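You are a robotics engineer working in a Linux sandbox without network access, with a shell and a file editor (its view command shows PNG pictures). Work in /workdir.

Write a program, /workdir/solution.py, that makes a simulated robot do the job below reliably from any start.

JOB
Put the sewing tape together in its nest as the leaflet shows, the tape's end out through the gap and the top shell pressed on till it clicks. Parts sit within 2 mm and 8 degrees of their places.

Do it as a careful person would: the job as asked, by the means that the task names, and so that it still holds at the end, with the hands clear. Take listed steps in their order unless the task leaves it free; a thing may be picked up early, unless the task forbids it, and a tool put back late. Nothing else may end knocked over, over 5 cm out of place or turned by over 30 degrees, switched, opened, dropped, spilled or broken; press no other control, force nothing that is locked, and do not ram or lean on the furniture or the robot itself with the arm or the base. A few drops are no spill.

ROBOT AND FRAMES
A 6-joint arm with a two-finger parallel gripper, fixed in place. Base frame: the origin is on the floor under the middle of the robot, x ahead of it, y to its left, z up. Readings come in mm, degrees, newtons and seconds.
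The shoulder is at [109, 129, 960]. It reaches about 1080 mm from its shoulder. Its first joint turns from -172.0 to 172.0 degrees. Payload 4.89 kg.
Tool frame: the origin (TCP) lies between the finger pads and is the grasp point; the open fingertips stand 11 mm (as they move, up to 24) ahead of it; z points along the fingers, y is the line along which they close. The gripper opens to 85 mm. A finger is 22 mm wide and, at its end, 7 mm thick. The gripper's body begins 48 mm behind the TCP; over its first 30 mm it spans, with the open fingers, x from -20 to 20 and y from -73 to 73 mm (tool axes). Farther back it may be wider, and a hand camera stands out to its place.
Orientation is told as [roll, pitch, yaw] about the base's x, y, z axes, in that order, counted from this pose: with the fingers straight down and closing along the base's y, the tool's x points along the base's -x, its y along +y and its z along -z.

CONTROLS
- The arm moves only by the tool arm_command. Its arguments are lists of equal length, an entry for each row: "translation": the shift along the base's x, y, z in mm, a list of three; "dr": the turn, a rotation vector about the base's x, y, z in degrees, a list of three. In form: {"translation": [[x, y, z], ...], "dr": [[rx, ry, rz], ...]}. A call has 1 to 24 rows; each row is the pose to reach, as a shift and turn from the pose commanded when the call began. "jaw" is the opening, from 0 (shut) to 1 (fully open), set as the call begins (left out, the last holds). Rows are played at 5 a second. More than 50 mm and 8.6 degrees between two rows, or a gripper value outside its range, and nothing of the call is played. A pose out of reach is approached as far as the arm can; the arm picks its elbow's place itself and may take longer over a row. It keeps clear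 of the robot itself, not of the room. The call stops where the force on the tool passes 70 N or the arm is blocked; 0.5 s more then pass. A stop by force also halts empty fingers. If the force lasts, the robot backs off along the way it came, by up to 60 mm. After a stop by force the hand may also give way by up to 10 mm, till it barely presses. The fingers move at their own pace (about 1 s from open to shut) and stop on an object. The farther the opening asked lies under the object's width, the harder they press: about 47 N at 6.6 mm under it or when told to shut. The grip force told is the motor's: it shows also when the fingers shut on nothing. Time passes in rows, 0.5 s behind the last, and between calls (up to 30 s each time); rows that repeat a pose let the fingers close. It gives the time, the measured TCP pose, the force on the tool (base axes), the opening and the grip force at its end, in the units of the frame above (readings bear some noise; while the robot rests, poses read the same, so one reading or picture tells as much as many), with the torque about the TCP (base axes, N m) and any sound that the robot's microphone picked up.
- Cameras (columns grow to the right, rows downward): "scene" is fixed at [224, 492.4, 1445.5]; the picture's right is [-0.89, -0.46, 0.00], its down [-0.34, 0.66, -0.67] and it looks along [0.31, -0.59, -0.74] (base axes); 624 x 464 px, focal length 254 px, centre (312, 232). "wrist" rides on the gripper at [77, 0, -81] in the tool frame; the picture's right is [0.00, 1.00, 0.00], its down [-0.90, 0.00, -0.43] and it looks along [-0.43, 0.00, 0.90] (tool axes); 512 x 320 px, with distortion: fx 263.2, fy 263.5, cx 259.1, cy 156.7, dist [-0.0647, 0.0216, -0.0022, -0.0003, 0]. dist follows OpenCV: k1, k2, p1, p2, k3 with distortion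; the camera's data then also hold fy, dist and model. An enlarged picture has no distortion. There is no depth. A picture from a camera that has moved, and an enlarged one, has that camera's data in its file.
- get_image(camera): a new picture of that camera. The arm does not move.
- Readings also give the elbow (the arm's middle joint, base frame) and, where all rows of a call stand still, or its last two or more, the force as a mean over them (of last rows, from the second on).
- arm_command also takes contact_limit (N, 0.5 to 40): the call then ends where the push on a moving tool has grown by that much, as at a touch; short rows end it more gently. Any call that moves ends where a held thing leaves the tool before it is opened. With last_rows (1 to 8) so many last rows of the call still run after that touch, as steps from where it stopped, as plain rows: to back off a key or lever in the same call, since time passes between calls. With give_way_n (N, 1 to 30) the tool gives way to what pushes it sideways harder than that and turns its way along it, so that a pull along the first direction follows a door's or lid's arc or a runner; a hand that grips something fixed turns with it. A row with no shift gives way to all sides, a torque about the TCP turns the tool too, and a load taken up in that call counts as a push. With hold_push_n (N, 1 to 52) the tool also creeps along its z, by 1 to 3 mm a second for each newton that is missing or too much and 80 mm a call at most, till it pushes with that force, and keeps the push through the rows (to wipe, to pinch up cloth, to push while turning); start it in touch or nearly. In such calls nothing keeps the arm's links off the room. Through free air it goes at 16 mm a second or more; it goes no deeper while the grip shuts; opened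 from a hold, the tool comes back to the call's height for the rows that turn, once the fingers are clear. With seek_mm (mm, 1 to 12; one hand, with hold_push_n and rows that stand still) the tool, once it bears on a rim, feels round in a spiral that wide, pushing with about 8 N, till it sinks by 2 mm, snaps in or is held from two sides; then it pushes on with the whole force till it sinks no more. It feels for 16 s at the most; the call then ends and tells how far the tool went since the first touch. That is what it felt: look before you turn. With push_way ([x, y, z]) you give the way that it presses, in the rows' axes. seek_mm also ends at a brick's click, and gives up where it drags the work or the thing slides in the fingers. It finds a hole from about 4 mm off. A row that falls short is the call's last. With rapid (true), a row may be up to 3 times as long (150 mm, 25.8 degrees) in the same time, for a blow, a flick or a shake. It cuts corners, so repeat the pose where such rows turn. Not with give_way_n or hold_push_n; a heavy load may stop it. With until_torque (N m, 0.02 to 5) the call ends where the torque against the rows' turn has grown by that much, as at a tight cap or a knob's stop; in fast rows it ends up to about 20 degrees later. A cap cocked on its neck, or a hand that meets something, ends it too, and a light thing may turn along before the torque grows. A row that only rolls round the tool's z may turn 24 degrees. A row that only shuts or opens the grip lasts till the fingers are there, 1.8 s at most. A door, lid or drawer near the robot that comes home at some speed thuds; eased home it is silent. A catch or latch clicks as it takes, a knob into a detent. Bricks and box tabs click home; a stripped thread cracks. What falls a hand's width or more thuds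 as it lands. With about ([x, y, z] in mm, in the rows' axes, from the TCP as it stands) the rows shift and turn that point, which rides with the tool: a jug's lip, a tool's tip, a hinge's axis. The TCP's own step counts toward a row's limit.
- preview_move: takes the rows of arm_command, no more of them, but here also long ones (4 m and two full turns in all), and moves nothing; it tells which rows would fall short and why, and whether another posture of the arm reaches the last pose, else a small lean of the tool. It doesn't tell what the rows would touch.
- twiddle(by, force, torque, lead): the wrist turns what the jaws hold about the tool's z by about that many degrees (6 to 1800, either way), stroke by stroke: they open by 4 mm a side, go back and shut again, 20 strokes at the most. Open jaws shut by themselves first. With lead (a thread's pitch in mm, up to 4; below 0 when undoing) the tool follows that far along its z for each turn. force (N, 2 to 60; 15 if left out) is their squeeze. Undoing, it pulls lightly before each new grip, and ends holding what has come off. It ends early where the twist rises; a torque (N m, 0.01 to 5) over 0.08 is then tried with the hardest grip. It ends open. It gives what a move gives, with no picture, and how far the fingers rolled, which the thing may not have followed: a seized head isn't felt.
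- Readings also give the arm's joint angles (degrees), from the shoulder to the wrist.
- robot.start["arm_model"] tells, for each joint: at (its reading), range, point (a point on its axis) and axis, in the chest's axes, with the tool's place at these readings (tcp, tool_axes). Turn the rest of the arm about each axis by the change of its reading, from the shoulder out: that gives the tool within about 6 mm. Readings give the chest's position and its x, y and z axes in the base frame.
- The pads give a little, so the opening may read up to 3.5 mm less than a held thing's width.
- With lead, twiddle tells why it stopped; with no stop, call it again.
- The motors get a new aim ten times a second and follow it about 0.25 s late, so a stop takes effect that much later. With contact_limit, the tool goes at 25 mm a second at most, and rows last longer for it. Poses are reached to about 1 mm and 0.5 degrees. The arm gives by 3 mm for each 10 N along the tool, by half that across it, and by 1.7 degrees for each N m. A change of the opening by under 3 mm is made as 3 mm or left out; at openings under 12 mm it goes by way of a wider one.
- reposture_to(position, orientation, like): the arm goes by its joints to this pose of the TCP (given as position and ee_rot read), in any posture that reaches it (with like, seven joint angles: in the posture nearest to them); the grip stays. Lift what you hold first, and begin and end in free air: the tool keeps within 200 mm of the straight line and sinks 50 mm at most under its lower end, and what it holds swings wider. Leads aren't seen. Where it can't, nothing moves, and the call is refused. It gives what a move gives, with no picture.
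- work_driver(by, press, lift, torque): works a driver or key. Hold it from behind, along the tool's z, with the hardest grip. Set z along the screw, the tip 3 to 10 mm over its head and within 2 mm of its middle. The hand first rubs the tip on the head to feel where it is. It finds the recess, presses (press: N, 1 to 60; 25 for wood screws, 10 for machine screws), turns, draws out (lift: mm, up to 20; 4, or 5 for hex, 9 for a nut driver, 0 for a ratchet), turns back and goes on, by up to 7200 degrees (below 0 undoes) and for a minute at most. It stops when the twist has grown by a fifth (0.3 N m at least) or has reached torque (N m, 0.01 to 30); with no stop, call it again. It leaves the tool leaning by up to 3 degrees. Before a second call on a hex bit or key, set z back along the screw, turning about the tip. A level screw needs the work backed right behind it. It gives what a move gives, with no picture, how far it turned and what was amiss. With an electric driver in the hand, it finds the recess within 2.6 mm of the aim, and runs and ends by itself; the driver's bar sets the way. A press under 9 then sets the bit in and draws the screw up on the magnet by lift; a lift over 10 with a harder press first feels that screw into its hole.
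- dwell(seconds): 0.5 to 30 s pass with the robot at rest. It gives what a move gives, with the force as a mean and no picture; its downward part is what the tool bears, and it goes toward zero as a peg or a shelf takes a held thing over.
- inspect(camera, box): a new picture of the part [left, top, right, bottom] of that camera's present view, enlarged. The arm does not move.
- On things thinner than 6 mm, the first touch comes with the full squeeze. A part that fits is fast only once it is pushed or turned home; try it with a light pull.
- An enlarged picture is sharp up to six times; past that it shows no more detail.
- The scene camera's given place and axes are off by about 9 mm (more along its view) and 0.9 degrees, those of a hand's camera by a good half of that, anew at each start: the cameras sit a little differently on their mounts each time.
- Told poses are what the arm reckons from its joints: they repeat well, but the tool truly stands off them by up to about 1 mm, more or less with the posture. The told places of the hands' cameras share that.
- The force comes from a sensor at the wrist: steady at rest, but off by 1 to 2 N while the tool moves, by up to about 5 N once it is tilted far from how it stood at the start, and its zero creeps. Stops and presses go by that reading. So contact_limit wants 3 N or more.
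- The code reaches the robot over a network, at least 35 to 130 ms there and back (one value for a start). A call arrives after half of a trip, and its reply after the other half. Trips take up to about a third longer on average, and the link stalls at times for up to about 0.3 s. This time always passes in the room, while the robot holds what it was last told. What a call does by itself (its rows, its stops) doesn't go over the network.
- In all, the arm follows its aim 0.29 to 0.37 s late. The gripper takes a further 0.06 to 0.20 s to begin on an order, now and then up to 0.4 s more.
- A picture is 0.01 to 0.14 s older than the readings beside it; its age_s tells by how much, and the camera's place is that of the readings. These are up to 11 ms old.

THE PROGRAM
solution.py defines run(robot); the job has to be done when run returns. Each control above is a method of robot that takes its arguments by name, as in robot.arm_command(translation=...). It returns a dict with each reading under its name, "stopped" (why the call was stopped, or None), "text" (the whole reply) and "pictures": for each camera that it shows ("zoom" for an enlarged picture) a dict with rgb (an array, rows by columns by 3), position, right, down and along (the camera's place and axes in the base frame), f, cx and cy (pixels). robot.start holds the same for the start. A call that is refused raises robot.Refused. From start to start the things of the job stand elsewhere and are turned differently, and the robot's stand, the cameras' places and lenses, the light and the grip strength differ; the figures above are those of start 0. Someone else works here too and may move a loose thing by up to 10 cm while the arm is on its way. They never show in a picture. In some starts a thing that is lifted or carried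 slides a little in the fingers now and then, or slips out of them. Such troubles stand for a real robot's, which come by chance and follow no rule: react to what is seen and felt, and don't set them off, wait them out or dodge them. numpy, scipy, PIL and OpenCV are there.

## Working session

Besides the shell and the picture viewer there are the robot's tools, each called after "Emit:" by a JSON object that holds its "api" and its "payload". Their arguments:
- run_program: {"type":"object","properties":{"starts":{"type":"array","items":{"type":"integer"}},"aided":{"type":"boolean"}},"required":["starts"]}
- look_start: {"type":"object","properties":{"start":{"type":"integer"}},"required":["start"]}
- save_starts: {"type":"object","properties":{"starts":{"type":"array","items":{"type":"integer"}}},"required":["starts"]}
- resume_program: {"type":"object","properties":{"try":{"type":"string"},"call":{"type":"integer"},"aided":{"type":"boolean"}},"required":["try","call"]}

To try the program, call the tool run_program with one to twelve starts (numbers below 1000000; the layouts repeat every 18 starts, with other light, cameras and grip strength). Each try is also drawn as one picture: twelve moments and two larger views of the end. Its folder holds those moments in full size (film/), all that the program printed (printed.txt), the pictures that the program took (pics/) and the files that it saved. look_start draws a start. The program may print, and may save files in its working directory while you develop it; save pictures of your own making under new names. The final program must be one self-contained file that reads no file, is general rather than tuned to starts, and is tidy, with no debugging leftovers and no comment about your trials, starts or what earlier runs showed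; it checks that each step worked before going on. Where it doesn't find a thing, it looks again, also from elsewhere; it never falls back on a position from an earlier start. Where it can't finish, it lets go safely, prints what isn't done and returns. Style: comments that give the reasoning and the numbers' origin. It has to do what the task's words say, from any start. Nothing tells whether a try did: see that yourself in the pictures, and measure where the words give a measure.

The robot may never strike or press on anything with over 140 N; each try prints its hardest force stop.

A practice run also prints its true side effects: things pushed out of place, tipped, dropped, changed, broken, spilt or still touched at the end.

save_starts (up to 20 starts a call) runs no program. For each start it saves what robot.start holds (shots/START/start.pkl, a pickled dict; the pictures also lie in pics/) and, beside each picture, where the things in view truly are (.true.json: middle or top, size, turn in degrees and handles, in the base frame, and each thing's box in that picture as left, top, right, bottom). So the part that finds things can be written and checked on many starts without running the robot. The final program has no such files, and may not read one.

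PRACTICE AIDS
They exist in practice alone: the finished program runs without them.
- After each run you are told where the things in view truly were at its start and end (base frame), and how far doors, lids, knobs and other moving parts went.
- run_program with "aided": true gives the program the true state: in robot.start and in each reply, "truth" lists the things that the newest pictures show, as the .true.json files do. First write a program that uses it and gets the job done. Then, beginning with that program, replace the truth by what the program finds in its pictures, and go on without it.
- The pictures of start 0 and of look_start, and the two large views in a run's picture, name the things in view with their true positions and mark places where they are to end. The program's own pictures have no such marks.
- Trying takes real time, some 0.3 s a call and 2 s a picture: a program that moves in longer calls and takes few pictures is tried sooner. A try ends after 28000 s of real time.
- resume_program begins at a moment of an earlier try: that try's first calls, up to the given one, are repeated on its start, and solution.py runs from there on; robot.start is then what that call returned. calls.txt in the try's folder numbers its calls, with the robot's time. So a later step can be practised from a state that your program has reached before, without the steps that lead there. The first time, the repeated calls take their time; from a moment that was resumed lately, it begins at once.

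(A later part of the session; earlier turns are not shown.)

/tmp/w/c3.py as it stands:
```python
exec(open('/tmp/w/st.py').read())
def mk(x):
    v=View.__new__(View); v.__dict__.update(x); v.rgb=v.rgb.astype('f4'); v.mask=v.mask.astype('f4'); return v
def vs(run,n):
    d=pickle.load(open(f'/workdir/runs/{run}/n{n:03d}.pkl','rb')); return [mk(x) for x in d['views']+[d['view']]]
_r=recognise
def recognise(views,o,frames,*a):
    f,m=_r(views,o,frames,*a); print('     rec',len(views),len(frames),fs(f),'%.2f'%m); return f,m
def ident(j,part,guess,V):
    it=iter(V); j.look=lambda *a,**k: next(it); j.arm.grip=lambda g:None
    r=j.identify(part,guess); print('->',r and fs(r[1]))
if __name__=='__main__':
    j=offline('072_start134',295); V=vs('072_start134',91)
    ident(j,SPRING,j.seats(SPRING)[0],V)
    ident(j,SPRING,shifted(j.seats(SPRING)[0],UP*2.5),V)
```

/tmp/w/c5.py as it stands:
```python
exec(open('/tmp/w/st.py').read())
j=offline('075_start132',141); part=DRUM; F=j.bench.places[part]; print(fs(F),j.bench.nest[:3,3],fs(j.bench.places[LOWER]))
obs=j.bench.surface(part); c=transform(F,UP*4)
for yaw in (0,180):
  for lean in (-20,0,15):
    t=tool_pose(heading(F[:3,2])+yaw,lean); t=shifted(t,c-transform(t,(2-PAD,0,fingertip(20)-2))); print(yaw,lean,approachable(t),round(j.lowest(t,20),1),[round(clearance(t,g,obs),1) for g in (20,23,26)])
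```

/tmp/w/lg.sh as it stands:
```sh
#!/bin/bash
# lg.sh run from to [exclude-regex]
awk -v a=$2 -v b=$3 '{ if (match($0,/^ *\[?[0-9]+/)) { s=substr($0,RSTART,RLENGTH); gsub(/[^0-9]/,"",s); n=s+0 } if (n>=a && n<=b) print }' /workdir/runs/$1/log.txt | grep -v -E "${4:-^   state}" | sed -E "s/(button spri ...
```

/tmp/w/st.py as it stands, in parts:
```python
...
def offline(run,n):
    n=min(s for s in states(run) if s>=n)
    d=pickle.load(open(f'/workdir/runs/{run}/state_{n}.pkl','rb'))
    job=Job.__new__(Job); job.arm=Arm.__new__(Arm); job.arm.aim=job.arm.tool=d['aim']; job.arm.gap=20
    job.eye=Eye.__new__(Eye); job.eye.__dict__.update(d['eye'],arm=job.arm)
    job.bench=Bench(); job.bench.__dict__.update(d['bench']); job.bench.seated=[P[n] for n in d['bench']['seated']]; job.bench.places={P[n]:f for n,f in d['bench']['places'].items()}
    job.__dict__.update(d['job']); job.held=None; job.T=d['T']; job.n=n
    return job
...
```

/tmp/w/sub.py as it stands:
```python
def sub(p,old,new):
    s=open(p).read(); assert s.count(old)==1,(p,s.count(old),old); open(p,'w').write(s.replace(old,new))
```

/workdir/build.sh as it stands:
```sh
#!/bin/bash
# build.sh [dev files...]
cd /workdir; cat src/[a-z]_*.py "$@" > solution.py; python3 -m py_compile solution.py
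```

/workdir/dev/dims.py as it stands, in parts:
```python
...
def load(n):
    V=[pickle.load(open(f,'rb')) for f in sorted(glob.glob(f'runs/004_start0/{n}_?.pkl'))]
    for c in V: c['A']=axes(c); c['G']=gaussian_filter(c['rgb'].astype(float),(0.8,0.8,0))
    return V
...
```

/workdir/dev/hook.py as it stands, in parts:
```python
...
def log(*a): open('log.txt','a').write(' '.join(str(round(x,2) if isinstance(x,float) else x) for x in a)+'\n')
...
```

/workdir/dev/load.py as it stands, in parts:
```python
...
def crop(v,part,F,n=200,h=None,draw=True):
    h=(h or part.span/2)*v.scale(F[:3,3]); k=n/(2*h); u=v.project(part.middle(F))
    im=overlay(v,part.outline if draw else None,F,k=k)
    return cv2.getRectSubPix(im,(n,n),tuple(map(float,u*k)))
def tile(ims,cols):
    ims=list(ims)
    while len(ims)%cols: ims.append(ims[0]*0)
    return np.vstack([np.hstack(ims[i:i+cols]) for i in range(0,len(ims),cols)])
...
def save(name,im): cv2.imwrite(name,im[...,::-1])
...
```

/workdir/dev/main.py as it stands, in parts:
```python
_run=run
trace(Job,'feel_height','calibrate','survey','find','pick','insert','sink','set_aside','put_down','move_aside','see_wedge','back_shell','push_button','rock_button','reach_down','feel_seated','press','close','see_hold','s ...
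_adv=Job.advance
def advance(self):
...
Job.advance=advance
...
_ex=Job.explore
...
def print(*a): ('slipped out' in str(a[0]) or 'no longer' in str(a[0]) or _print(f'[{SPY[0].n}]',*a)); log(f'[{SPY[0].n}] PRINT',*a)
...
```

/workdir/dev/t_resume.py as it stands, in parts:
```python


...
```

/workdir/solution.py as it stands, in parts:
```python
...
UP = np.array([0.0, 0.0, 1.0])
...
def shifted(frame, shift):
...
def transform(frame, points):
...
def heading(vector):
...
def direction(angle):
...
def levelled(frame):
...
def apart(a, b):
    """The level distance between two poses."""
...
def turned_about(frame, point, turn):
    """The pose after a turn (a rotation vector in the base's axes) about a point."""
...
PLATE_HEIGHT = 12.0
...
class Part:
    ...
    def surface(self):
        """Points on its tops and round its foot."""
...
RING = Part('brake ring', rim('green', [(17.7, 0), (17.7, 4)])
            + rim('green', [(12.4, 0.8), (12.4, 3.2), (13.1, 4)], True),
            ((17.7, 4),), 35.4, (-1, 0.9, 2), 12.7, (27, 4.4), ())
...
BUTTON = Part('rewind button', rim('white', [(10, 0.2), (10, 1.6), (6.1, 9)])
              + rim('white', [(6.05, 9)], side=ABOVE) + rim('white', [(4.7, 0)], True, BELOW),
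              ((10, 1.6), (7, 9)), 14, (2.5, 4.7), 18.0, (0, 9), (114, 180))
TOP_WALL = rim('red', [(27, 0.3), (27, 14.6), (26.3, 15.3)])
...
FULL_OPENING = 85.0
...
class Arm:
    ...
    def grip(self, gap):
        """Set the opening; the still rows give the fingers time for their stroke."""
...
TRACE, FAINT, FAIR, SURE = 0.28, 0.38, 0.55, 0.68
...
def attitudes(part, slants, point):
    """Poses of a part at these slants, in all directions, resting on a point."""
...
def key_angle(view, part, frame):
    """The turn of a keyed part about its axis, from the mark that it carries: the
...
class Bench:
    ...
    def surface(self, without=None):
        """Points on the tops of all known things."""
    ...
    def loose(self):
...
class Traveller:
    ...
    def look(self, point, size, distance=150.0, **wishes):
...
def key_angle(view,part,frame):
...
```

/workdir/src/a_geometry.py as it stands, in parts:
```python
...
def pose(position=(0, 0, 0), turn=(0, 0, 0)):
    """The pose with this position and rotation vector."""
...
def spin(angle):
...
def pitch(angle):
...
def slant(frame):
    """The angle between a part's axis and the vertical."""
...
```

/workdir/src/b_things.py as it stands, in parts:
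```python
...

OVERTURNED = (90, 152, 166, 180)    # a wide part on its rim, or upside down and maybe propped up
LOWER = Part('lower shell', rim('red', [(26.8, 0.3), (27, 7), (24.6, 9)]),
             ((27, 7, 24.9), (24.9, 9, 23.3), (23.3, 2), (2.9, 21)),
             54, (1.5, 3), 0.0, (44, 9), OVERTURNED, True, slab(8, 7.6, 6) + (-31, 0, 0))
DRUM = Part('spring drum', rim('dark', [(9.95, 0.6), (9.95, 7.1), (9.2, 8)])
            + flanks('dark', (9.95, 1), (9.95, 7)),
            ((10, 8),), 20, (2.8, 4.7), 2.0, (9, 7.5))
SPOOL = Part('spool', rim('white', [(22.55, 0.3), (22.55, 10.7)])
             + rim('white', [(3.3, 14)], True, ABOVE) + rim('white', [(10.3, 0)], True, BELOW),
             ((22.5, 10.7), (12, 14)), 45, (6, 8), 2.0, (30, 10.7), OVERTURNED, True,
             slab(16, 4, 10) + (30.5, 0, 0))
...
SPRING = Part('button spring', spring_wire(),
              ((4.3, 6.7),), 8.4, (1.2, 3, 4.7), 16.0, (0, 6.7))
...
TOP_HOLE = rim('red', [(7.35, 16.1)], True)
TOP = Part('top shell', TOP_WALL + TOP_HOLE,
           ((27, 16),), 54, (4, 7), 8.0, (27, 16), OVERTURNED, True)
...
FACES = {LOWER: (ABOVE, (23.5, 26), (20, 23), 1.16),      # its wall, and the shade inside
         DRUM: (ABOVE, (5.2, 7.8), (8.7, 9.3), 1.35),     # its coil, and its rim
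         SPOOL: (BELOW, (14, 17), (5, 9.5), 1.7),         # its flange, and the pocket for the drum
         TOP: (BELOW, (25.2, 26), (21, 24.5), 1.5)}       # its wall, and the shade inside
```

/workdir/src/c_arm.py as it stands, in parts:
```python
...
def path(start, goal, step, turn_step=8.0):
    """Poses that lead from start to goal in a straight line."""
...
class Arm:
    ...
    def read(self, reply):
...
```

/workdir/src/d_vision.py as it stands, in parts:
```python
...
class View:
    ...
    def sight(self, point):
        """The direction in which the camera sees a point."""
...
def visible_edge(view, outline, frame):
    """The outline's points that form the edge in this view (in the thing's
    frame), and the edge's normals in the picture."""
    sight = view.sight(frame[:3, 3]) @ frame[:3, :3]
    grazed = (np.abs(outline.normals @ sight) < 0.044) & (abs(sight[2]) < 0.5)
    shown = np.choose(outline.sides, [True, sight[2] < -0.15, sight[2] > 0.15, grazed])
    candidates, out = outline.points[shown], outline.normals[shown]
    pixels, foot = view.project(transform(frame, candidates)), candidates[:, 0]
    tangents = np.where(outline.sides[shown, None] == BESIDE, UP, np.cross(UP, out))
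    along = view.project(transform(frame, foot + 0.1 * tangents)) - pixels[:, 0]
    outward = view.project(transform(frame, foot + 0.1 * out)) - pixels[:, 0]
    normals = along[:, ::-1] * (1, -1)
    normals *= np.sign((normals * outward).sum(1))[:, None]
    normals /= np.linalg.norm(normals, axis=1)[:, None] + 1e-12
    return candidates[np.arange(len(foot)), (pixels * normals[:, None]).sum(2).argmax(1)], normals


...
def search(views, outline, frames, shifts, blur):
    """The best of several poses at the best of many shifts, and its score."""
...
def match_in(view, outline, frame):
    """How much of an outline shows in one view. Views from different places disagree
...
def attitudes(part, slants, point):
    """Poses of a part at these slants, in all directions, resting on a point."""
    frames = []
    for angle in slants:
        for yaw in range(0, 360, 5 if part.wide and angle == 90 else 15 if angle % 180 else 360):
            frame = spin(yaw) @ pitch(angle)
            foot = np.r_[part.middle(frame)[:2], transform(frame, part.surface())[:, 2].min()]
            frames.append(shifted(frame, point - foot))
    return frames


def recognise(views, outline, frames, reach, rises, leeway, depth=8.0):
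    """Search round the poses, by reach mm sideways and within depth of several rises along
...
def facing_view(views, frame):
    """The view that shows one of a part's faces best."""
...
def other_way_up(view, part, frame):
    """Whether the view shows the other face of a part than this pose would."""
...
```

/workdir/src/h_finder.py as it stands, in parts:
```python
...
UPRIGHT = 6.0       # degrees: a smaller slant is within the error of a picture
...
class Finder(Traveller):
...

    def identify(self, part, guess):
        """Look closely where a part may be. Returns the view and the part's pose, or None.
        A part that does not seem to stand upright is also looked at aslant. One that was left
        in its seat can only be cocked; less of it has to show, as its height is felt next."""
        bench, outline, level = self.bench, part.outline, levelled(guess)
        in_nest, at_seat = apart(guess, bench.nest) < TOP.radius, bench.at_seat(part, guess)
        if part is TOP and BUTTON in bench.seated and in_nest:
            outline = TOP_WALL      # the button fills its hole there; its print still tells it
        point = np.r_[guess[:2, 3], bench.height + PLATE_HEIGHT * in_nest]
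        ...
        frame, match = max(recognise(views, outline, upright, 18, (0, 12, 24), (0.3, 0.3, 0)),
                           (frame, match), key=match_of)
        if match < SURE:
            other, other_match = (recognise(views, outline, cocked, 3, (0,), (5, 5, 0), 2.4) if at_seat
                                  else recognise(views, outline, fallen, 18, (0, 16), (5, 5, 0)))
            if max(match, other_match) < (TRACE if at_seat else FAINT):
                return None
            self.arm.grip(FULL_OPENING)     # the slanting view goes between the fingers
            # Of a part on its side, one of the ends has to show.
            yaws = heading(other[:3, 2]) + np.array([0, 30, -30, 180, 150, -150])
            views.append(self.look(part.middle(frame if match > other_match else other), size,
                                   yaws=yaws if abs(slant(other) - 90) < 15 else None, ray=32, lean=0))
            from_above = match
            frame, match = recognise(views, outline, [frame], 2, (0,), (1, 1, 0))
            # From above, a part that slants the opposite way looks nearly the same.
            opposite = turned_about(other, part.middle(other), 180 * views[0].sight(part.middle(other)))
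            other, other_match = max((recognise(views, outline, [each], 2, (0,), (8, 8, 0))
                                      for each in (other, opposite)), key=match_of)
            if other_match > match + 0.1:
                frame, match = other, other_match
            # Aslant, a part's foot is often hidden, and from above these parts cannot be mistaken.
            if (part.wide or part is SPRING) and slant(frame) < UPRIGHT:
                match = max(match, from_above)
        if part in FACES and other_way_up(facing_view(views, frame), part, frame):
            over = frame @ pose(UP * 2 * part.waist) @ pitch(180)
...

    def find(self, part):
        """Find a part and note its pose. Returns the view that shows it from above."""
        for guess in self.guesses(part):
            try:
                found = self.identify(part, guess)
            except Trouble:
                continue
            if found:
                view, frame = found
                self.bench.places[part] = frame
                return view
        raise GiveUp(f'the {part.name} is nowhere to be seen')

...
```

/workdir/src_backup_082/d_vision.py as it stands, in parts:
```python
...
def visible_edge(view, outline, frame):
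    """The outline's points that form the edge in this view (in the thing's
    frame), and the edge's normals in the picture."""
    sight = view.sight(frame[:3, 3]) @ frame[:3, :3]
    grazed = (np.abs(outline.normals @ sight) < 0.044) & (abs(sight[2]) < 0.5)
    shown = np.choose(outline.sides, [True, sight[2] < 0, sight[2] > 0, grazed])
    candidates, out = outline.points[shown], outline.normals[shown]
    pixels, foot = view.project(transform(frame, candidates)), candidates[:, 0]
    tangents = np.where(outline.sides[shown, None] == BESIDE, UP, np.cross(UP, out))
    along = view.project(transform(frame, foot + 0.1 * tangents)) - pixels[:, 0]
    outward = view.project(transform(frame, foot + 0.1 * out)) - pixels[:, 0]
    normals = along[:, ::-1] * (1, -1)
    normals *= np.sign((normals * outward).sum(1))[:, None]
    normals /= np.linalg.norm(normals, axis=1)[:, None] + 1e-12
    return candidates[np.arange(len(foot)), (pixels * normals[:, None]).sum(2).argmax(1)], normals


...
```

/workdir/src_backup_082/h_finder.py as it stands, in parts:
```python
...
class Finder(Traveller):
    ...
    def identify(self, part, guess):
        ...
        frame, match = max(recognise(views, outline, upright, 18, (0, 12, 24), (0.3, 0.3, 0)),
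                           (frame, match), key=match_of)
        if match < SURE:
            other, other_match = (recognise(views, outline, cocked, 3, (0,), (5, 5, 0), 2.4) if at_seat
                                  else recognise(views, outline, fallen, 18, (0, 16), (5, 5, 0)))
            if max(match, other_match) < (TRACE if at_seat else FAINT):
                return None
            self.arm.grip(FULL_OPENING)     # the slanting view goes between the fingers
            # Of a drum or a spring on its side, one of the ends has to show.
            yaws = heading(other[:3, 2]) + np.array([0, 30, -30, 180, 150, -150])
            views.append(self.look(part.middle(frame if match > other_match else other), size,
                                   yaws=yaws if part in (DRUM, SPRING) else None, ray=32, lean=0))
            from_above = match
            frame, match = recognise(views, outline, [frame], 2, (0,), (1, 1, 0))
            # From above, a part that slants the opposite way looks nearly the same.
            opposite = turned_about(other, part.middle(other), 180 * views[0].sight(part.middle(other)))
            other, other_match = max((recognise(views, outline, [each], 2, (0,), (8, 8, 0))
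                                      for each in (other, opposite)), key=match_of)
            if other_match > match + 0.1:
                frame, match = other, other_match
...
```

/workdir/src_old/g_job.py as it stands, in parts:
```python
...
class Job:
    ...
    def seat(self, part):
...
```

```bash
cd /workdir && cat > /tmp/w/c4.py <<'EOF'
__name__='x'; exec(open('/tmp/w/c3.py').read())
j=offline('086_start145',85)
for ns,p in (((22,23),TOP),((26,27),LOWER),((30,31),SPOOL),((22,23),LOWER),((26,27),TOP)):
    V=[vs('088_start145',n)[0] for n in ns]; g=pickle.load(open(f'/workdir/runs/088_start145/n{ns[0]:03d}.pkl','rb'))['frame']
    print(p.name,ns); ident(j,p,g,V)
ns=[int(re.search(r'#(\d+)',l).group(1)) for l in open('/workdir/runs/087_start145/log.txt') if ' over lower' in l]
V=[vs('087_start145',n)[0] for n in ns]; print('lower on rim'); ident(j,LOWER,pose((678,11,730)),V)
j=offline('086_start140',266); print('140')
ident(j,SPOOL,pose((678.4,218.7,730)),vs('086_start140',89))
ident(j,SPOOL,pose((710,44,730)),vs('086_start140',183))
j=offline('068_start104',100); print('104'); V=vs('068_start104',56); ident(j,SPOOL,pickle.load(open('/workdir/runs/068_start104/n056.pkl','rb'))['frame'],V)
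# the drum
import collections; C=collections.Counter()
for d in sorted(glob.glob('/workdir/runs/0[5-8]*')):
    if not os.path.exists(d+'/log.txt'): continue
    for l in open(d+'/log.txt'):
        m=re.search(r'#(\d+) rec\d+ (spring drum|) .*slant (\S+) match (\S+)',l)
        if m and float(m.group(4))>0.68 and float(m.group(3))<6 and int(m.group(1))>4 and os.path.exists(f'{d}/n{int(m.group(1)):03d}.pkl'):
            dd=pickle.load(open(f'{d}/n{int(m.group(1)):03d}.pkl','rb')); V=[mk(x) for x in dd.get('views',[])+[dd['view']]]
            p=DRUM if m.group(2) else TOP
            if p is TOP and dd['frame'][2,3]<745: continue
            k=(p.name,dd['truth'] and dd['truth']['tilt']>90,bool(other_way_up(facing_view(V,dd['frame']),p,dd['frame']))); C[k]+=1
            if bool(k[1])!=k[2] and C[k]<6: print(d,l[:120])
print(C)
EOF
python3 /tmp/w/c4.py
```

```text
top shell (22, 23)
     rec 1 1 [595.02 257.48 731.17] axis-heading -98.5 slant 0.1 0.49
     rec 1 1 [595.04 257.49 732.1 ] axis-heading -30.1 slant 0.1 0.50
     rec 1 169 [595.04 257.46 746.47] axis-heading 91.5 slant 179.7 0.79
     rec 2 1 [595.09 257.86 731.69] axis-heading -97.9 slant 2.1 0.47
     rec 2 1 [595.04 257.45 746.59] axis-heading 84.0 slant 179.2 0.66
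     rec 2 1 [595.02 257.46 746.67] axis-heading 77.2 slant 179.2 0.65
-> [595.04 257.45 746.59] axis-heading 84.0 slant 179.2
lower shell (26, 27)
     rec 1 1 [676.85  -0.43 729.18] axis-heading -103.1 slant 0.0 0.28
     rec 1 1 [677.75  -2.31 741.91] axis-heading -115.3 slant 0.0 0.42
     rec 1 169 [678.96   3.18 749.38] axis-heading -105.4 slant 150.2 0.50
     rec 2 1 [677.17  -1.1  734.04] axis-heading -113.3 slant 0.3 0.11
     rec 2 1 [679.01   3.14 749.28] axis-heading -101.2 slant 150.1 0.07
     rec 2 1 [677.51  -3.34 749.59] axis-heading 76.4 slant 150.7 0.61
-> [677.51  -3.33 749.97] axis-heading 76.4 slant 150.7
spool (30, 31)
     rec 1 1 [556.9   41.77 730.71] axis-heading -155.0 slant 0.0 0.19
     rec 1 1 [559.72  55.54 723.06] axis-heading 96.1 slant 0.1 0.23
     rec 1 169 [557.57  49.98 767.73] axis-heading -100.0 slant 89.1 0.44
     rec 2 1 [560.06  55.53 721.83] axis-heading 143.3 slant 1.0 0.25
     rec 2 1 [558.64  49.74 765.33] axis-heading -99.9 slant 89.1 0.21
     rec 2 1 [555.79  40.44 765.9 ] axis-heading 80.0 slant 88.9 0.33
-> None
lower shell (22, 23)
     rec 1 1 [594.29 255.93 728.96] axis-heading -88.5 slant 0.0 0.36
     rec 1 1 [595.02 257.47 738.94] axis-heading -5.9 slant 0.0 0.93
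-> None
top shell (26, 27)
     rec 1 1 [678.19  -1.37 729.43] axis-heading 84.1 slant 0.0 0.11
     rec 1 1 [678.51  -1.43 728.87] axis-heading 39.3 slant 0.0 0.12
     rec 1 169 [677.72  -2.14 746.31] axis-heading 74.7 slant 167.1 0.17
-> None
lower on rim
     rec 1 1 [674.2    9.27 730.79] axis-heading -85.9 slant 0.0 0.01
     rec 1 1 [678.41  -3.23 736.34] axis-heading -25.1 slant 0.0 0.03
     rec 1 169 [675.69  10.73 751.16] axis-heading 90.0 slant 91.0 0.29
-> None
140
     rec 1 1 [677.2  216.33 730.66] axis-heading -71.9 slant 0.0 0.10
     rec 1 1 [683.77 237.51 745.33] axis-heading 171.8 slant 0.1 0.15
     rec 1 169 [686.06 209.17 791.49] axis-heading 85.0 slant 91.6 0.18
-> None
     rec 1 1 [710.3   43.86 731.33] axis-heading 70.5 slant 0.4 0.97
     rec 1 1 [710.3   43.83 731.54] axis-heading 73.5 slant 0.5 0.96
     rec 1 1 [710.29  43.75 744.89] axis-heading 66.7 slant 179.1 0.98
-> [710.29  43.75 744.89] axis-heading 66.7 slant 179.1
104
     rec 1 1 [679.12 144.23 747.32] axis-heading -156.3 slant 0.1 0.29
     rec 1 1 [679.07 144.18 746.73] axis-heading -156.8 slant 0.1 0.33
     rec 1 169 [680.48 145.21 748.71] axis-heading -141.8 slant 11.8 0.83
     rec 2 1 [679.45 144.52 747.62] axis-heading -141.8 slant 6.2 0.73
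     rec 2 1 [680.38 145.38 747.67] axis-heading -139.0 slant 12.0 0.82
     rec 2 1 [680.12 145.05 747.61] axis-heading -140.6 slant 10.3 0.83
-> [680.12 145.05 747.61] axis-heading -140.6 slant 10.3
/workdir/runs/086_start143 [267] #77 rec1 spring drum [884.09  54.02 734.6 ] yaw 0.0 slant 0.0 match 1.00 ('| true', [857.0, 41.0, 775.0], [771.0, 
/workdir/runs/086_start143 [267] #78 rec1 spring drum [884.11  54.   730.92] yaw -0.0 slant 0.0 match 1.00 ('| true', [857.0, 41.0, 775.0], [771.0,
/workdir/runs/086_start143 [270] #80 rec1 spring drum [884.18  54.03 730.74] yaw -0.0 slant 0.0 match 1.00 ('| true', [857.0, 41.0, 775.0], [771.0,
Counter({('spring drum', False, False): 597, ('top shell', None, False): 237, ('spring drum', True, True): 14, ('spring drum', False, True): 3})
```

```bash
cd /workdir && cat > /tmp/w/e6.py <<'EOF'
exec(open('/tmp/w/sub.py').read())
sub('/workdir/src/b_things.py',"OVERTURNED = (90, 152, 166, 180)    # a wide part on its rim, or upside down and maybe propped up","OVERTURNED = (152, 166, 180)    # the slants of a wide part that lies upside down, propped up or flat")
V='/workdir/src/d_vision.py'
sub(V,"[True, sight[2] < -0.15, sight[2] > 0.15, grazed]","[True, sight[2] < 0, sight[2] > 0, grazed]")
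sub(V,"5 if part.wide and angle == 90 else 15 if","15 if")
F='/workdir/src/h_finder.py'
sub(F,"# Of a part on its side, one","# Of a drum or a spring on its side, one")
sub(F,"abs(slant(other) - 90) < 15","part in (DRUM, SPRING)")
EOF
python3 /tmp/w/e6.py; cat > /tmp/w/face2.py <<'EOF'
exec(open('/workdir/dev/load.py').read())
vs=[load(f'/workdir/runs/088_start145/n{n:03d}.pkl')[0] for n in (26,27)]; p=LOWER
F,m=recognise(vs,p.outline,[pose((677.5,-3.3,749.6))@spin(76.4)@pitch(150.7)],2,(0,),(8,8,0)); print(p.name,F[:3,3],slant(F),m,[match_in(v,p.outline,F) for v in vs])
ims=[crop(v,p,F,700,h=36) for v in vs]
v,d=load('/workdir/runs/086_start143/n078.pkl'); ims+=[crop(v,DRUM,d['frame'],700,h=36)]
save('/workdir/pics/v1.png',tile(ims,3))
EOF
python3 /tmp/w/face2.py; python3 dev/sum.py 086_start143 | head -7
```

```text
lower shell [677.56  -3.4  749.35] 150.49350515372961 0.5277777777777778 [0.7222222222222222, 0.5277777777777778]
086_start143 SURVEY cf0.78 dz0.14 
  97  shell: [99 the lower shell slipped out of the fingers] cf0.81 dz0.24 
  111  shell: [112 the lower shell slipped out of the fingers] SURVEY cf0.61 dz0.0 [147 the lower shell slipped out of the fingers] cf0.40 dz0.0 [180 the lower shell slipped out of the fingers] cf0.32 dz-0.0 
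  191  shell: hold0.31 hold0.83 [194 the lower shell has slid in the fingers] <194 set_aside> cf0.78 dz0.34 
  209  shell: hold0.80 hold0.83 st0.98 in proud0.25 cf0.99 dz0.1 
  237 g drum: [239 the spring drum slipped out of the fingers] SURVEY cf0.94 dz0.35 <279 set_aside> cf0.93 dz0.07 <319 set_aside> cf1.00 dz0.22 
  349 g drum: hold1.00 hold0.77 st0.89 st0.89 x x x in proud0.2 cf0.95 dz0.29 
```

View /workdir/pics/v1.png

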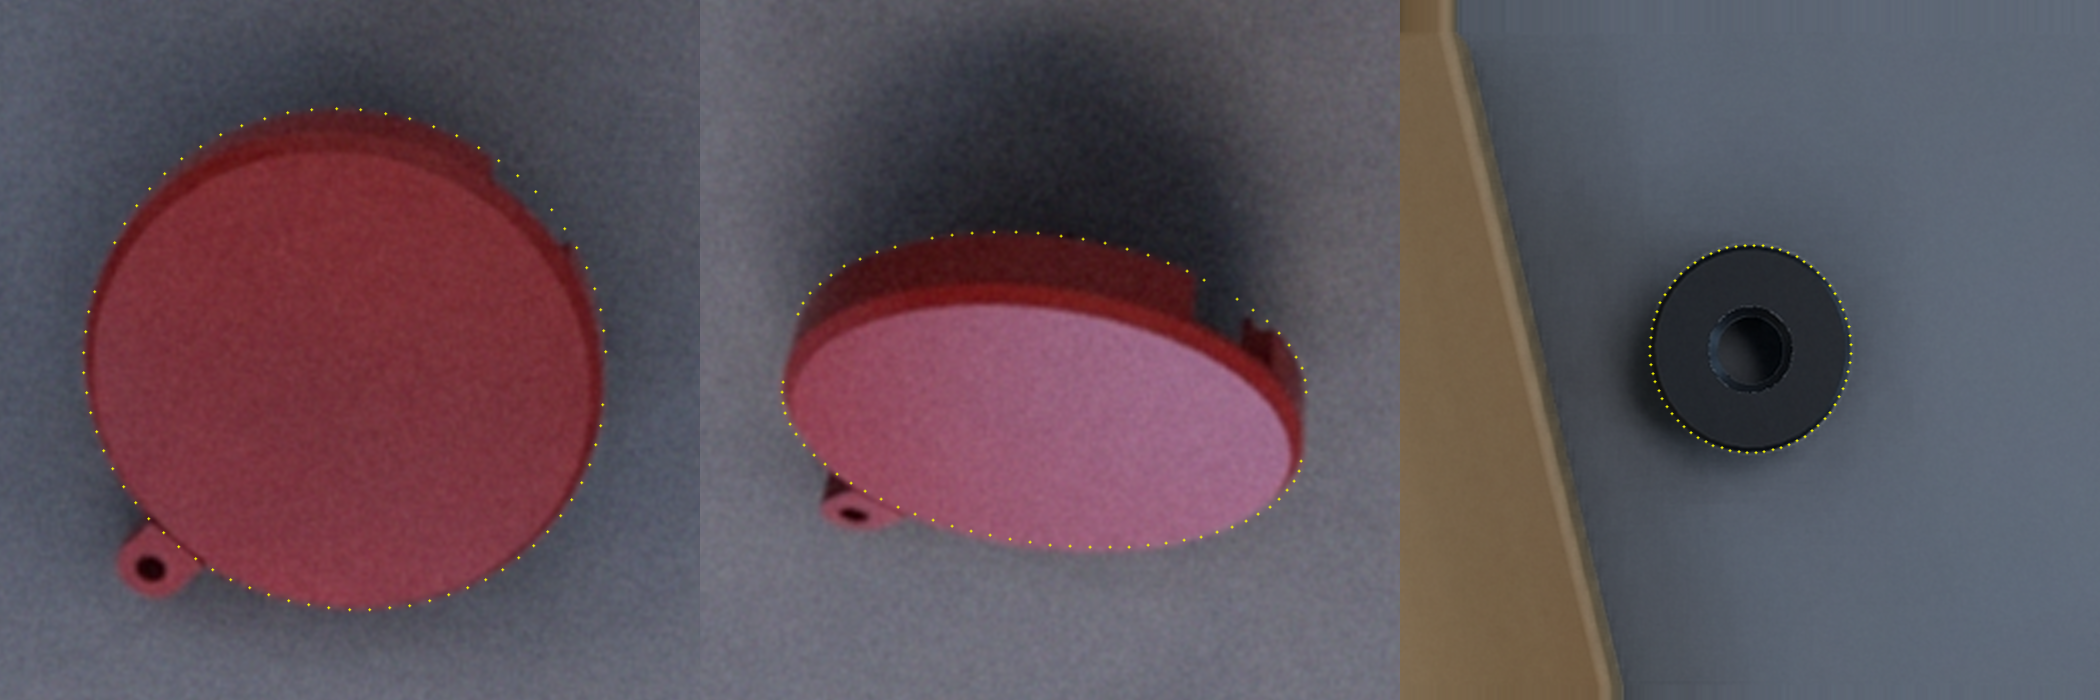

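```bash
cd /workdir && cat > /tmp/w/e7.py <<'EOF'
F='/workdir/src/h_finder.py'
s=open(F).read(); i=s.index('    def identify('); j=s.index('    def find(')
s=s[:i]+'''    def examine(self, part, guess):
        """Look closely where a part may be. Returns the views, the pose that fits them best and its match.
        A part that does not seem to stand upright is also looked at aslant. One that was left in its
        seat can only be cocked; less of it has to show, as its height is felt next."""
        bench, outline, level = self.bench, part.outline, levelled(guess)
        in_nest, at_seat = apart(guess, bench.nest) < TOP.radius, bench.at_seat(part, guess)
        if part is TOP and BUTTON in bench.seated and in_nest:
            outline = TOP_WALL      # the button fills its hole there; its print still tells it
        point = np.r_[guess[:2, 3], bench.height + PLATE_HEIGHT * in_nest]
        middle, size = np.r_[point[:2], max(part.middle(guess)[2], point[2])], part.span + 30
        upright, fallen = attitudes(part, (0,), point), attitudes(part, (12, 25) + part.tumbles, point)
        cocked = [turned_about(level, middle, angle * direction(yaw))
                  for angle in (6, 12, 18) for yaw in range(0, 360, 15)]
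        views = [self.look(middle, size)]
        frame, match = recognise(views, outline, [level], 3, (0,), (0.3, 0.3, 0), 0.8)
        if part is SPRING and at_seat and match > TRACE:    # only its height tells how it sits there
            return views, frame, SURE
        frame, match = max(recognise(views, outline, upright, 18, (0, 12, 24), (0.3, 0.3, 0)),
                           (frame, match), key=match_of)
        if match > SURE:
            return views, frame, match
        other, other_match = (recognise(views, outline, cocked, 3, (0,), (5, 5, 0), 2.4) if at_seat
                              else recognise(views, outline, fallen, 18, (0, 16), (5, 5, 0)))
        if max(match, other_match) < (TRACE if at_seat else FAINT):
            return views, frame, match
        self.arm.grip(FULL_OPENING)     # the slanting view goes between the fingers
        # Of a drum or a spring on its side, one of the ends has to show.
        yaws = heading(other[:3, 2]) + np.array([0, 30, -30, 180, 150, -150])
        views.append(self.look(part.middle(frame if match > other_match else other), size,
                               yaws=yaws if part in (DRUM, SPRING) else None, ray=32, lean=0))
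        from_above = match
        frame, match = recognise(views, outline, [frame], 2, (0,), (1, 1, 0))
        # From above, a part that slants the opposite way looks nearly the same.
        opposite = turned_about(other, part.middle(other), 180 * views[0].sight(part.middle(other)))
        other, other_match = max((recognise(views, outline, [each], 2, (0,), (8, 8, 0))
                                  for each in (other, opposite)), key=match_of)
        if other_match > match + 0.1:
            frame, match = other, other_match
        # Aslant, a part's foot is often hidden, and from above these parts cannot be mistaken.
        if (part.wide or part is SPRING) and slant(frame) < UPRIGHT:
            match = max(match, from_above)
        return views, frame, match

    def identify(self, part, guess):
        """The view from above and the pose of a part near a guess, or None if what shows there is not it."""
        bench = self.bench
        views, frame, match = self.examine(part, guess)
        if match > FAINT and part in FACES and other_way_up(facing_view(views, frame), part, frame):
            over = frame @ pose(UP * 2 * part.waist) @ pitch(180)
            frame, match = recognise(views, part.outline, [over], 2, (0,), (2, 2, 0))
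        overturned = part.keyed and slant(frame) > 90
        # Nothing else is green like the ring, coiled like the spring or in a part's very seat.
        least = FAIR
        if part in (RING, SPRING) or bench.at_seat(part, guess) and bench.at_seat(part, frame):
            least = FAINT
        if overturned:      # glare blurs a shell's edge, while the drum alone passes for the spool's pocket
            least = SURE if part is SPOOL else FAINT
        # The drum's rim and bore can also pass for the button or the spring.
        twin = part is not DRUM and DRUM in bench.loose() and apart(frame, bench.places[DRUM]) < 5
        sunk = max(bench.height - transform(frame, part.surface())[:, 2].min(), 0.0)
        if match < least or twin or sunk > 6:
            return None
        # The distance is what a picture tells least well, and nothing lies deeper than the bench.
        ray = views[0].sight(frame[:3, 3])
        frame = shifted(frame, ray * sunk / ray[2])
        if part is SPRING and UPRIGHT < slant(frame) < 15:      # its sloping coils feign that much
            frame = pose(part.middle(frame) - UP * part.waist)
        elif part is TOP and overturned:        # only its hole then tells it from the lower shell
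            frame = frame if match_in(facing_view(views, frame), TOP_HOLE, frame) > FAIR else None
        elif part.keyed:
            frame = key_angle(facing_view(views, frame), part, frame)
        return None if frame is None else (views[0], frame)

'''+s[j:]
s=s.replace('''        opposite = turned_about(other, part.middle(other), 180 * views[0].sight(part.middle(other)))
''','''        waist = transform(other, UP * (part.waist if part.wide else part.height / 2))
        opposite = turned_about(other, waist, 180 * views[0].sight(waist))
''')
open(F,'w').write(s)
EOF
python3 /tmp/w/e7.py; ./build.sh; awk 'length>110' solution.py; python3 - <<'EOF'
s=open('/tmp/w/c4.py').read(); s=s[:s.index('# the drum')]
s=s.replace("((30,31),SPOOL),","").replace("pose((678.4,218.7,730))","pose((682,235,730))")
s=s[:s.index('ns=[int')]+s[s.index("j=offline('086_start140'"):]
open('/tmp/w/c5.py','w').write(s)
EOF
python3 /tmp/w/c5.py | grep -v "rec 1 1"
```

```text
top shell (22, 23)
     rec 1 97 [595.04 257.46 746.47] axis-heading 91.5 slant 179.7 0.79
     rec 2 1 [595.09 257.86 731.69] axis-heading -97.9 slant 2.1 0.47
     rec 2 1 [595.04 257.45 746.59] axis-heading 84.0 slant 179.2 0.66
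     rec 2 1 [595.02 257.46 746.67] axis-heading 77.2 slant 179.2 0.65
-> [595.04 257.45 746.59] axis-heading 84.0 slant 179.2
lower shell (26, 27)
     rec 1 97 [678.96   3.18 749.38] axis-heading -105.4 slant 150.2 0.50
     rec 2 1 [677.17  -1.1  734.04] axis-heading -113.3 slant 0.3 0.11
     rec 2 1 [679.01   3.14 749.28] axis-heading -101.2 slant 150.1 0.07
     rec 2 1 [677.52  -3.37 749.43] axis-heading 76.4 slant 150.3 0.65
-> [677.52  -3.36 750.09] axis-heading 76.4 slant 150.3
lower shell (22, 23)
-> None
top shell (26, 27)
     rec 1 97 [677.72  -2.14 746.31] axis-heading 74.7 slant 167.1 0.17
-> None
140
     rec 1 97 [685.29 241.9  736.92] axis-heading -158.2 slant 9.1 0.74
     rec 2 1 [683.53 242.77 727.05] axis-heading -60.1 slant 0.6 0.29
     rec 2 1 [685.51 241.69 738.71] axis-heading -162.8 slant 11.0 0.27
     rec 2 1 [684.24 243.77 738.01] axis-heading -89.7 slant 20.0 0.42
     rec 2 1 [685.18 239.3  748.75] axis-heading 108.4 slant 156.5 0.85
-> [685.18 239.3  748.75] axis-heading 108.4 slant 156.5
-> [710.29  43.75 744.89] axis-heading 66.7 slant 179.1
104
     rec 1 97 [680.48 145.21 748.71] axis-heading -141.8 slant 11.8 0.83
     rec 2 1 [679.45 144.52 747.62] axis-heading -141.8 slant 6.2 0.73
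     rec 2 1 [680.38 145.38 747.67] axis-heading -139.0 slant 12.0 0.82
     rec 2 1 [680.04 144.99 747.57] axis-heading -140.4 slant 9.9 0.80
-> [679.45 144.52 747.62] axis-heading -141.8 slant 6.2
```

```bash
cd /workdir && grep -n -A6 "DROP spool" runs/082_start125/log.txt | grep state; printf "086_start140/state_266.pkl\n082_start125/state_$(grep -A6 "DROP spool" runs/082_start125/log.txt | grep state | awk '{print $2}').pkl\n" > dev/resume_list.txt; cat dev/resume_list.txt; ./build.sh dev/hook.py dev/main.py dev/t_resume.py
```

```text
229-   state 188
086_start140/state_266.pkl
082_start125/state_188.pkl
```

Emit:
{"api": "resume_program", "payload": {"try": "086_start140", "call": 266, "aided": true}}

```text
start 140: the program ran to its end; ended at 711 s after 197 calls; force stops 0; side effects: none; picture: runs/089_start140/film.png
truly, at the start (base frame, mm): lower tape shell middle [701.0, 27.0, 740.0], turned 111.0 degrees; spring drum middle [569.0, 122.0, 734.0], turned -97.0 degrees; tape spool middle [587.0, 259.0, 737.0], turned -9.0 degrees; brake ring middle [919.0, 185.0, 751.0], turned 11.0 degrees; rewind button middle [568.0, 6.0, 735.0], turned 97.0 degrees; top tape shell middle [669.0, 274.0, 738.0], turned 23.0 degrees
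truly, at the end (base frame, mm): lower tape shell middle [710.0, 174.0, 752.0], turned 0.0 degrees; spring drum middle [710.0, 170.0, 748.0], turned 148.0 degrees; tape spool middle [711.0, 162.0, 751.0], turned 0.0 degrees; brake ring middle [919.0, 185.0, 751.0], turned 11.0 degrees; button spring middle [778.0, 100.0, 733.0], turned 124.0 degrees; rewind button middle [568.0, 6.0, 735.0], turned 97.0 degrees; top tape shell middle [667.0, 283.0, 738.0], turned 21.0 degrees; small parts board middle [900.0, 152.0, 741.0], turned 11.0 degrees; sewing tape leaflet middle [684.0, 431.0, 863.0], turned -1.0 degrees; press ram middle [1127.0, 227.0, 797.0], turned 0.0 degrees
[266] from (np.float64(0.44910305973129344), '086_start140/state_266.pkl')
[462] done
```

```bash
cd /workdir && python3 dev/sum.py 089; /tmp/w/lg.sh 089_start140 266 440 "rows=|state|rec1 |> find" | cut -c1-135 | head -50
```

```text
089_start140 [266 from (np.float64(0.44910305973129344), '086_start140/state_2] cf0.70 dz0.0 <289 set_aside> [290 the spool slipped out of the fingers] SURVEY SURVEY cf0.74 dz0.0 <397 set_aside> cf0.97 dz0.19 
  433 spool: hold0.90 hold0.87 st0.89 st0.71 in proud0.23 [462 done]
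[269] #86 rec97 spool [684.77 237.3  743.26] yaw 104.2 slant 13.5 match 0.47 T [686.0, 250.0, 745.0], [723.0, 766.0], -12.0, 156)
[273] > move_aside spool
[276] #93 rec97 spool [685.85 238.54 733.62] yaw 136.6 slant 18.9 match 0.59 T [686.0, 250.0, 745.0], [723.0, 766.0], -12.0, 156)
[280] > pick spool
[283] > confirm spool
[285] #98 confirm spool [685.35 239.34 749.4 ] yaw 73.6 slant 156.9 match 0.41 T [686.0, 250.0, 745.0], [723.0, 766.0], -12.0, 156)
[285] #99 confirm spool [686.13 239.16 748.71] yaw 73.9 slant 157.1 match 0.70 T [686.0, 250.0, 745.0], [723.0, 766.0], -12.0, 156)
[285] < confirm True
[286] > reach_down spool
[287] < reach_down 0.0
[289] < pick True
[289] > set_aside
[290] ! set_aside: the spool slipped out of the fingers
[290] ! move_aside: the spool slipped out of the fingers
[290] PRINT the spool slipped out of the fingers; trying again
[293] #102 rec97 spool [671.57 228.91 750.52] yaw -90.5 slant 24.0 match 0.17 T [694.0, 250.0, 743.0], [724.0, 762.0], -32.0, 158)
[293] > survey
[318] #105 rec97 spool [690.01 241.44 735.92] yaw 135.3 slant 9.4 match 0.57 T [694.0, 250.0, 743.0], [724.0, 762.0], -32.0, 158)
[325] #112 rec97 spool [691.25 248.75 740.74] yaw -105.6 slant 14.8 match 0.44 T [694.0, 250.0, 743.0], [724.0, 762.0], -32.0, 158)
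[332] #118 rec97 spool [690.44 241.46 735.47] yaw 135.0 slant 9.7 match 0.66 T [694.0, 250.0, 743.0], [724.0, 762.0], -32.0, 158)
[339] #124 rec97 spool [678.52 152.95 757.  ] yaw -44.3 slant 29.2 match 0.24 T [694.0, 250.0, 743.0], [724.0, 762.0], -32.0, 158)
[342] #127 rec97 spool [690.76 240.05 750.65] yaw 45.4 slant 176.5 match 0.64 T [694.0, 250.0, 743.0], [724.0, 762.0], -32.0, 158)
[346] > move_aside spool
[349] #133 rec97 spool [691.17 240.32 727.9 ] yaw 135.4 slant 14.3 match 0.53 T [694.0, 250.0, 743.0], [724.0, 762.0], -32.0, 158)
[353] > survey
[377] #140 rec97 spool [689.9  241.61 735.64] yaw 135.2 slant 7.6 match 0.59 T [694.0, 250.0, 743.0], [724.0, 762.0], -32.0, 158)
[384] #147 rec97 spool [690.23 237.58 734.68] yaw 89.1 slant 27.9 match 0.62 T [694.0, 250.0, 743.0], [724.0, 762.0], -32.0, 158)
[388] > pick spool
[391] > confirm spool
[393] #152 confirm spool [691.05 240.58 748.64] yaw 57.1 slant 158.9 match 0.62 T [694.0, 250.0, 743.0], [724.0, 762.0], -32.0, 158)
[393] #153 confirm spool [691.39 240.53 748.36] yaw 57.1 slant 158.9 match 0.74 T [694.0, 250.0, 743.0], [724.0, 762.0], -32.0, 158)
[393] < confirm True
[394] > reach_down spool
[395] < reach_down 0.0
[397] < pick True
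[397] > set_aside
[425] > pick spool
[426] > confirm spool
[428] #156 confirm spool [561.02 172.66 729.83] yaw 9.0 slant 0.0 match 0.70 T [568.0, 175.0, 737.0], [730.0, 744.0], 99.0, 0)
[428] #157 confirm spool [560.46 173.13 730.82] yaw 9.0 slant 0.2 match 0.97 T [568.0, 175.0, 737.0], [730.0, 744.0], 99.0, 0)
[428] < confirm True
[429] > reach_down spool
[431] < reach_down 0.19
[433] < pick True
[433] > insert spool
[434] > see_hold
[436] #158 see_hold spool [726.63 123.87 771.26] yaw -90.2 slant 0.1 match 0.90 T [726.0, 117.0, 778.0], [771.0, 785.0], 0.0, 0)
[436] #159 see_hold spool [726.48 124.27 771.75] yaw -90.2 slant 0.2 match 0.87 T [726.0, 117.0, 778.0], [771.0, 785.0], 0.0, 0)
[436] > see_stack
[438] #160 see_stack lower shell [711.24 168.62 741.88] yaw -90.4 slant 0.0 match 0.89 T [710.0, 174.0, 752.0], [742.0, 763.0], 0.0, 0)
```

Emit:
{"api": "resume_program", "payload": {"try": "082_start125", "call": 188, "aided": true}}

```text
start 125: the program ran to its end; ended at 608 s after 169 calls; force stops 0; side effects: none; picture: runs/090_start125/film.png
truly, at the start (base frame, mm): lower tape shell middle [646.0, 10.0, 740.0], turned -172.0 degrees; spring drum middle [964.0, 14.0, 734.0], turned 130.0 degrees; tape spool middle [792.0, 10.0, 737.0], turned 156.0 degrees; brake ring middle [919.0, 157.0, 751.0], turned -16.0 degrees; button spring middle [692.0, 255.0, 733.0], turned 8.0 degrees; top tape shell middle [576.0, 180.0, 738.0], turned -138.0 degrees; sewing tape leaflet middle [661.0, 408.0, 863.0], turned 9.0 degrees; door lever middle [189.0, 622.0, 1021.0], turned to -0.0 degrees (shut 0.0, open 40.0); light switch rocker middle [550.0, 583.0, 1193.0], turned to 7.0 degrees (shut -7.0, open 7.0)
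truly, at the end (base frame, mm): lower tape shell middle [710.0, 123.0, 752.0], turned 0.0 degrees; spring drum middle [710.0, 120.0, 748.0], turned 134.0 degrees; tape spool middle [710.0, 112.0, 751.0], turned -4.0 degrees; brake ring middle [919.0, 157.0, 751.0], turned -16.0 degrees; rewind button middle [921.0, 250.0, 735.0], turned 108.0 degrees; top tape shell middle [576.0, 180.0, 738.0], turned -138.0 degrees; small parts board middle [887.0, 137.0, 741.0], turned -16.0 degrees; sewing tape leaflet middle [661.0, 408.0, 863.0], turned 9.0 degrees; press ram middle [1127.0, 177.0, 797.0], turned 0.0 degrees; eyelet die middle [1127.0, 115.0, 754.0], turned 0.0 degrees
truly, parts that move: door lever turns from 0 (shut) to 40 (open) degrees: -0 at the start, -0 to -0 on the way, -0 at the end; light switch rocker turns from -7 (shut) to 7 (open) degrees: 7 at the start, 7 to 7 on the way, 7 at the end
[188] from (np.float64(0.3406334749349567), '082_start125/state_188.pkl')
[225] the fingers met something beside the spool; trying again
[356] done
```

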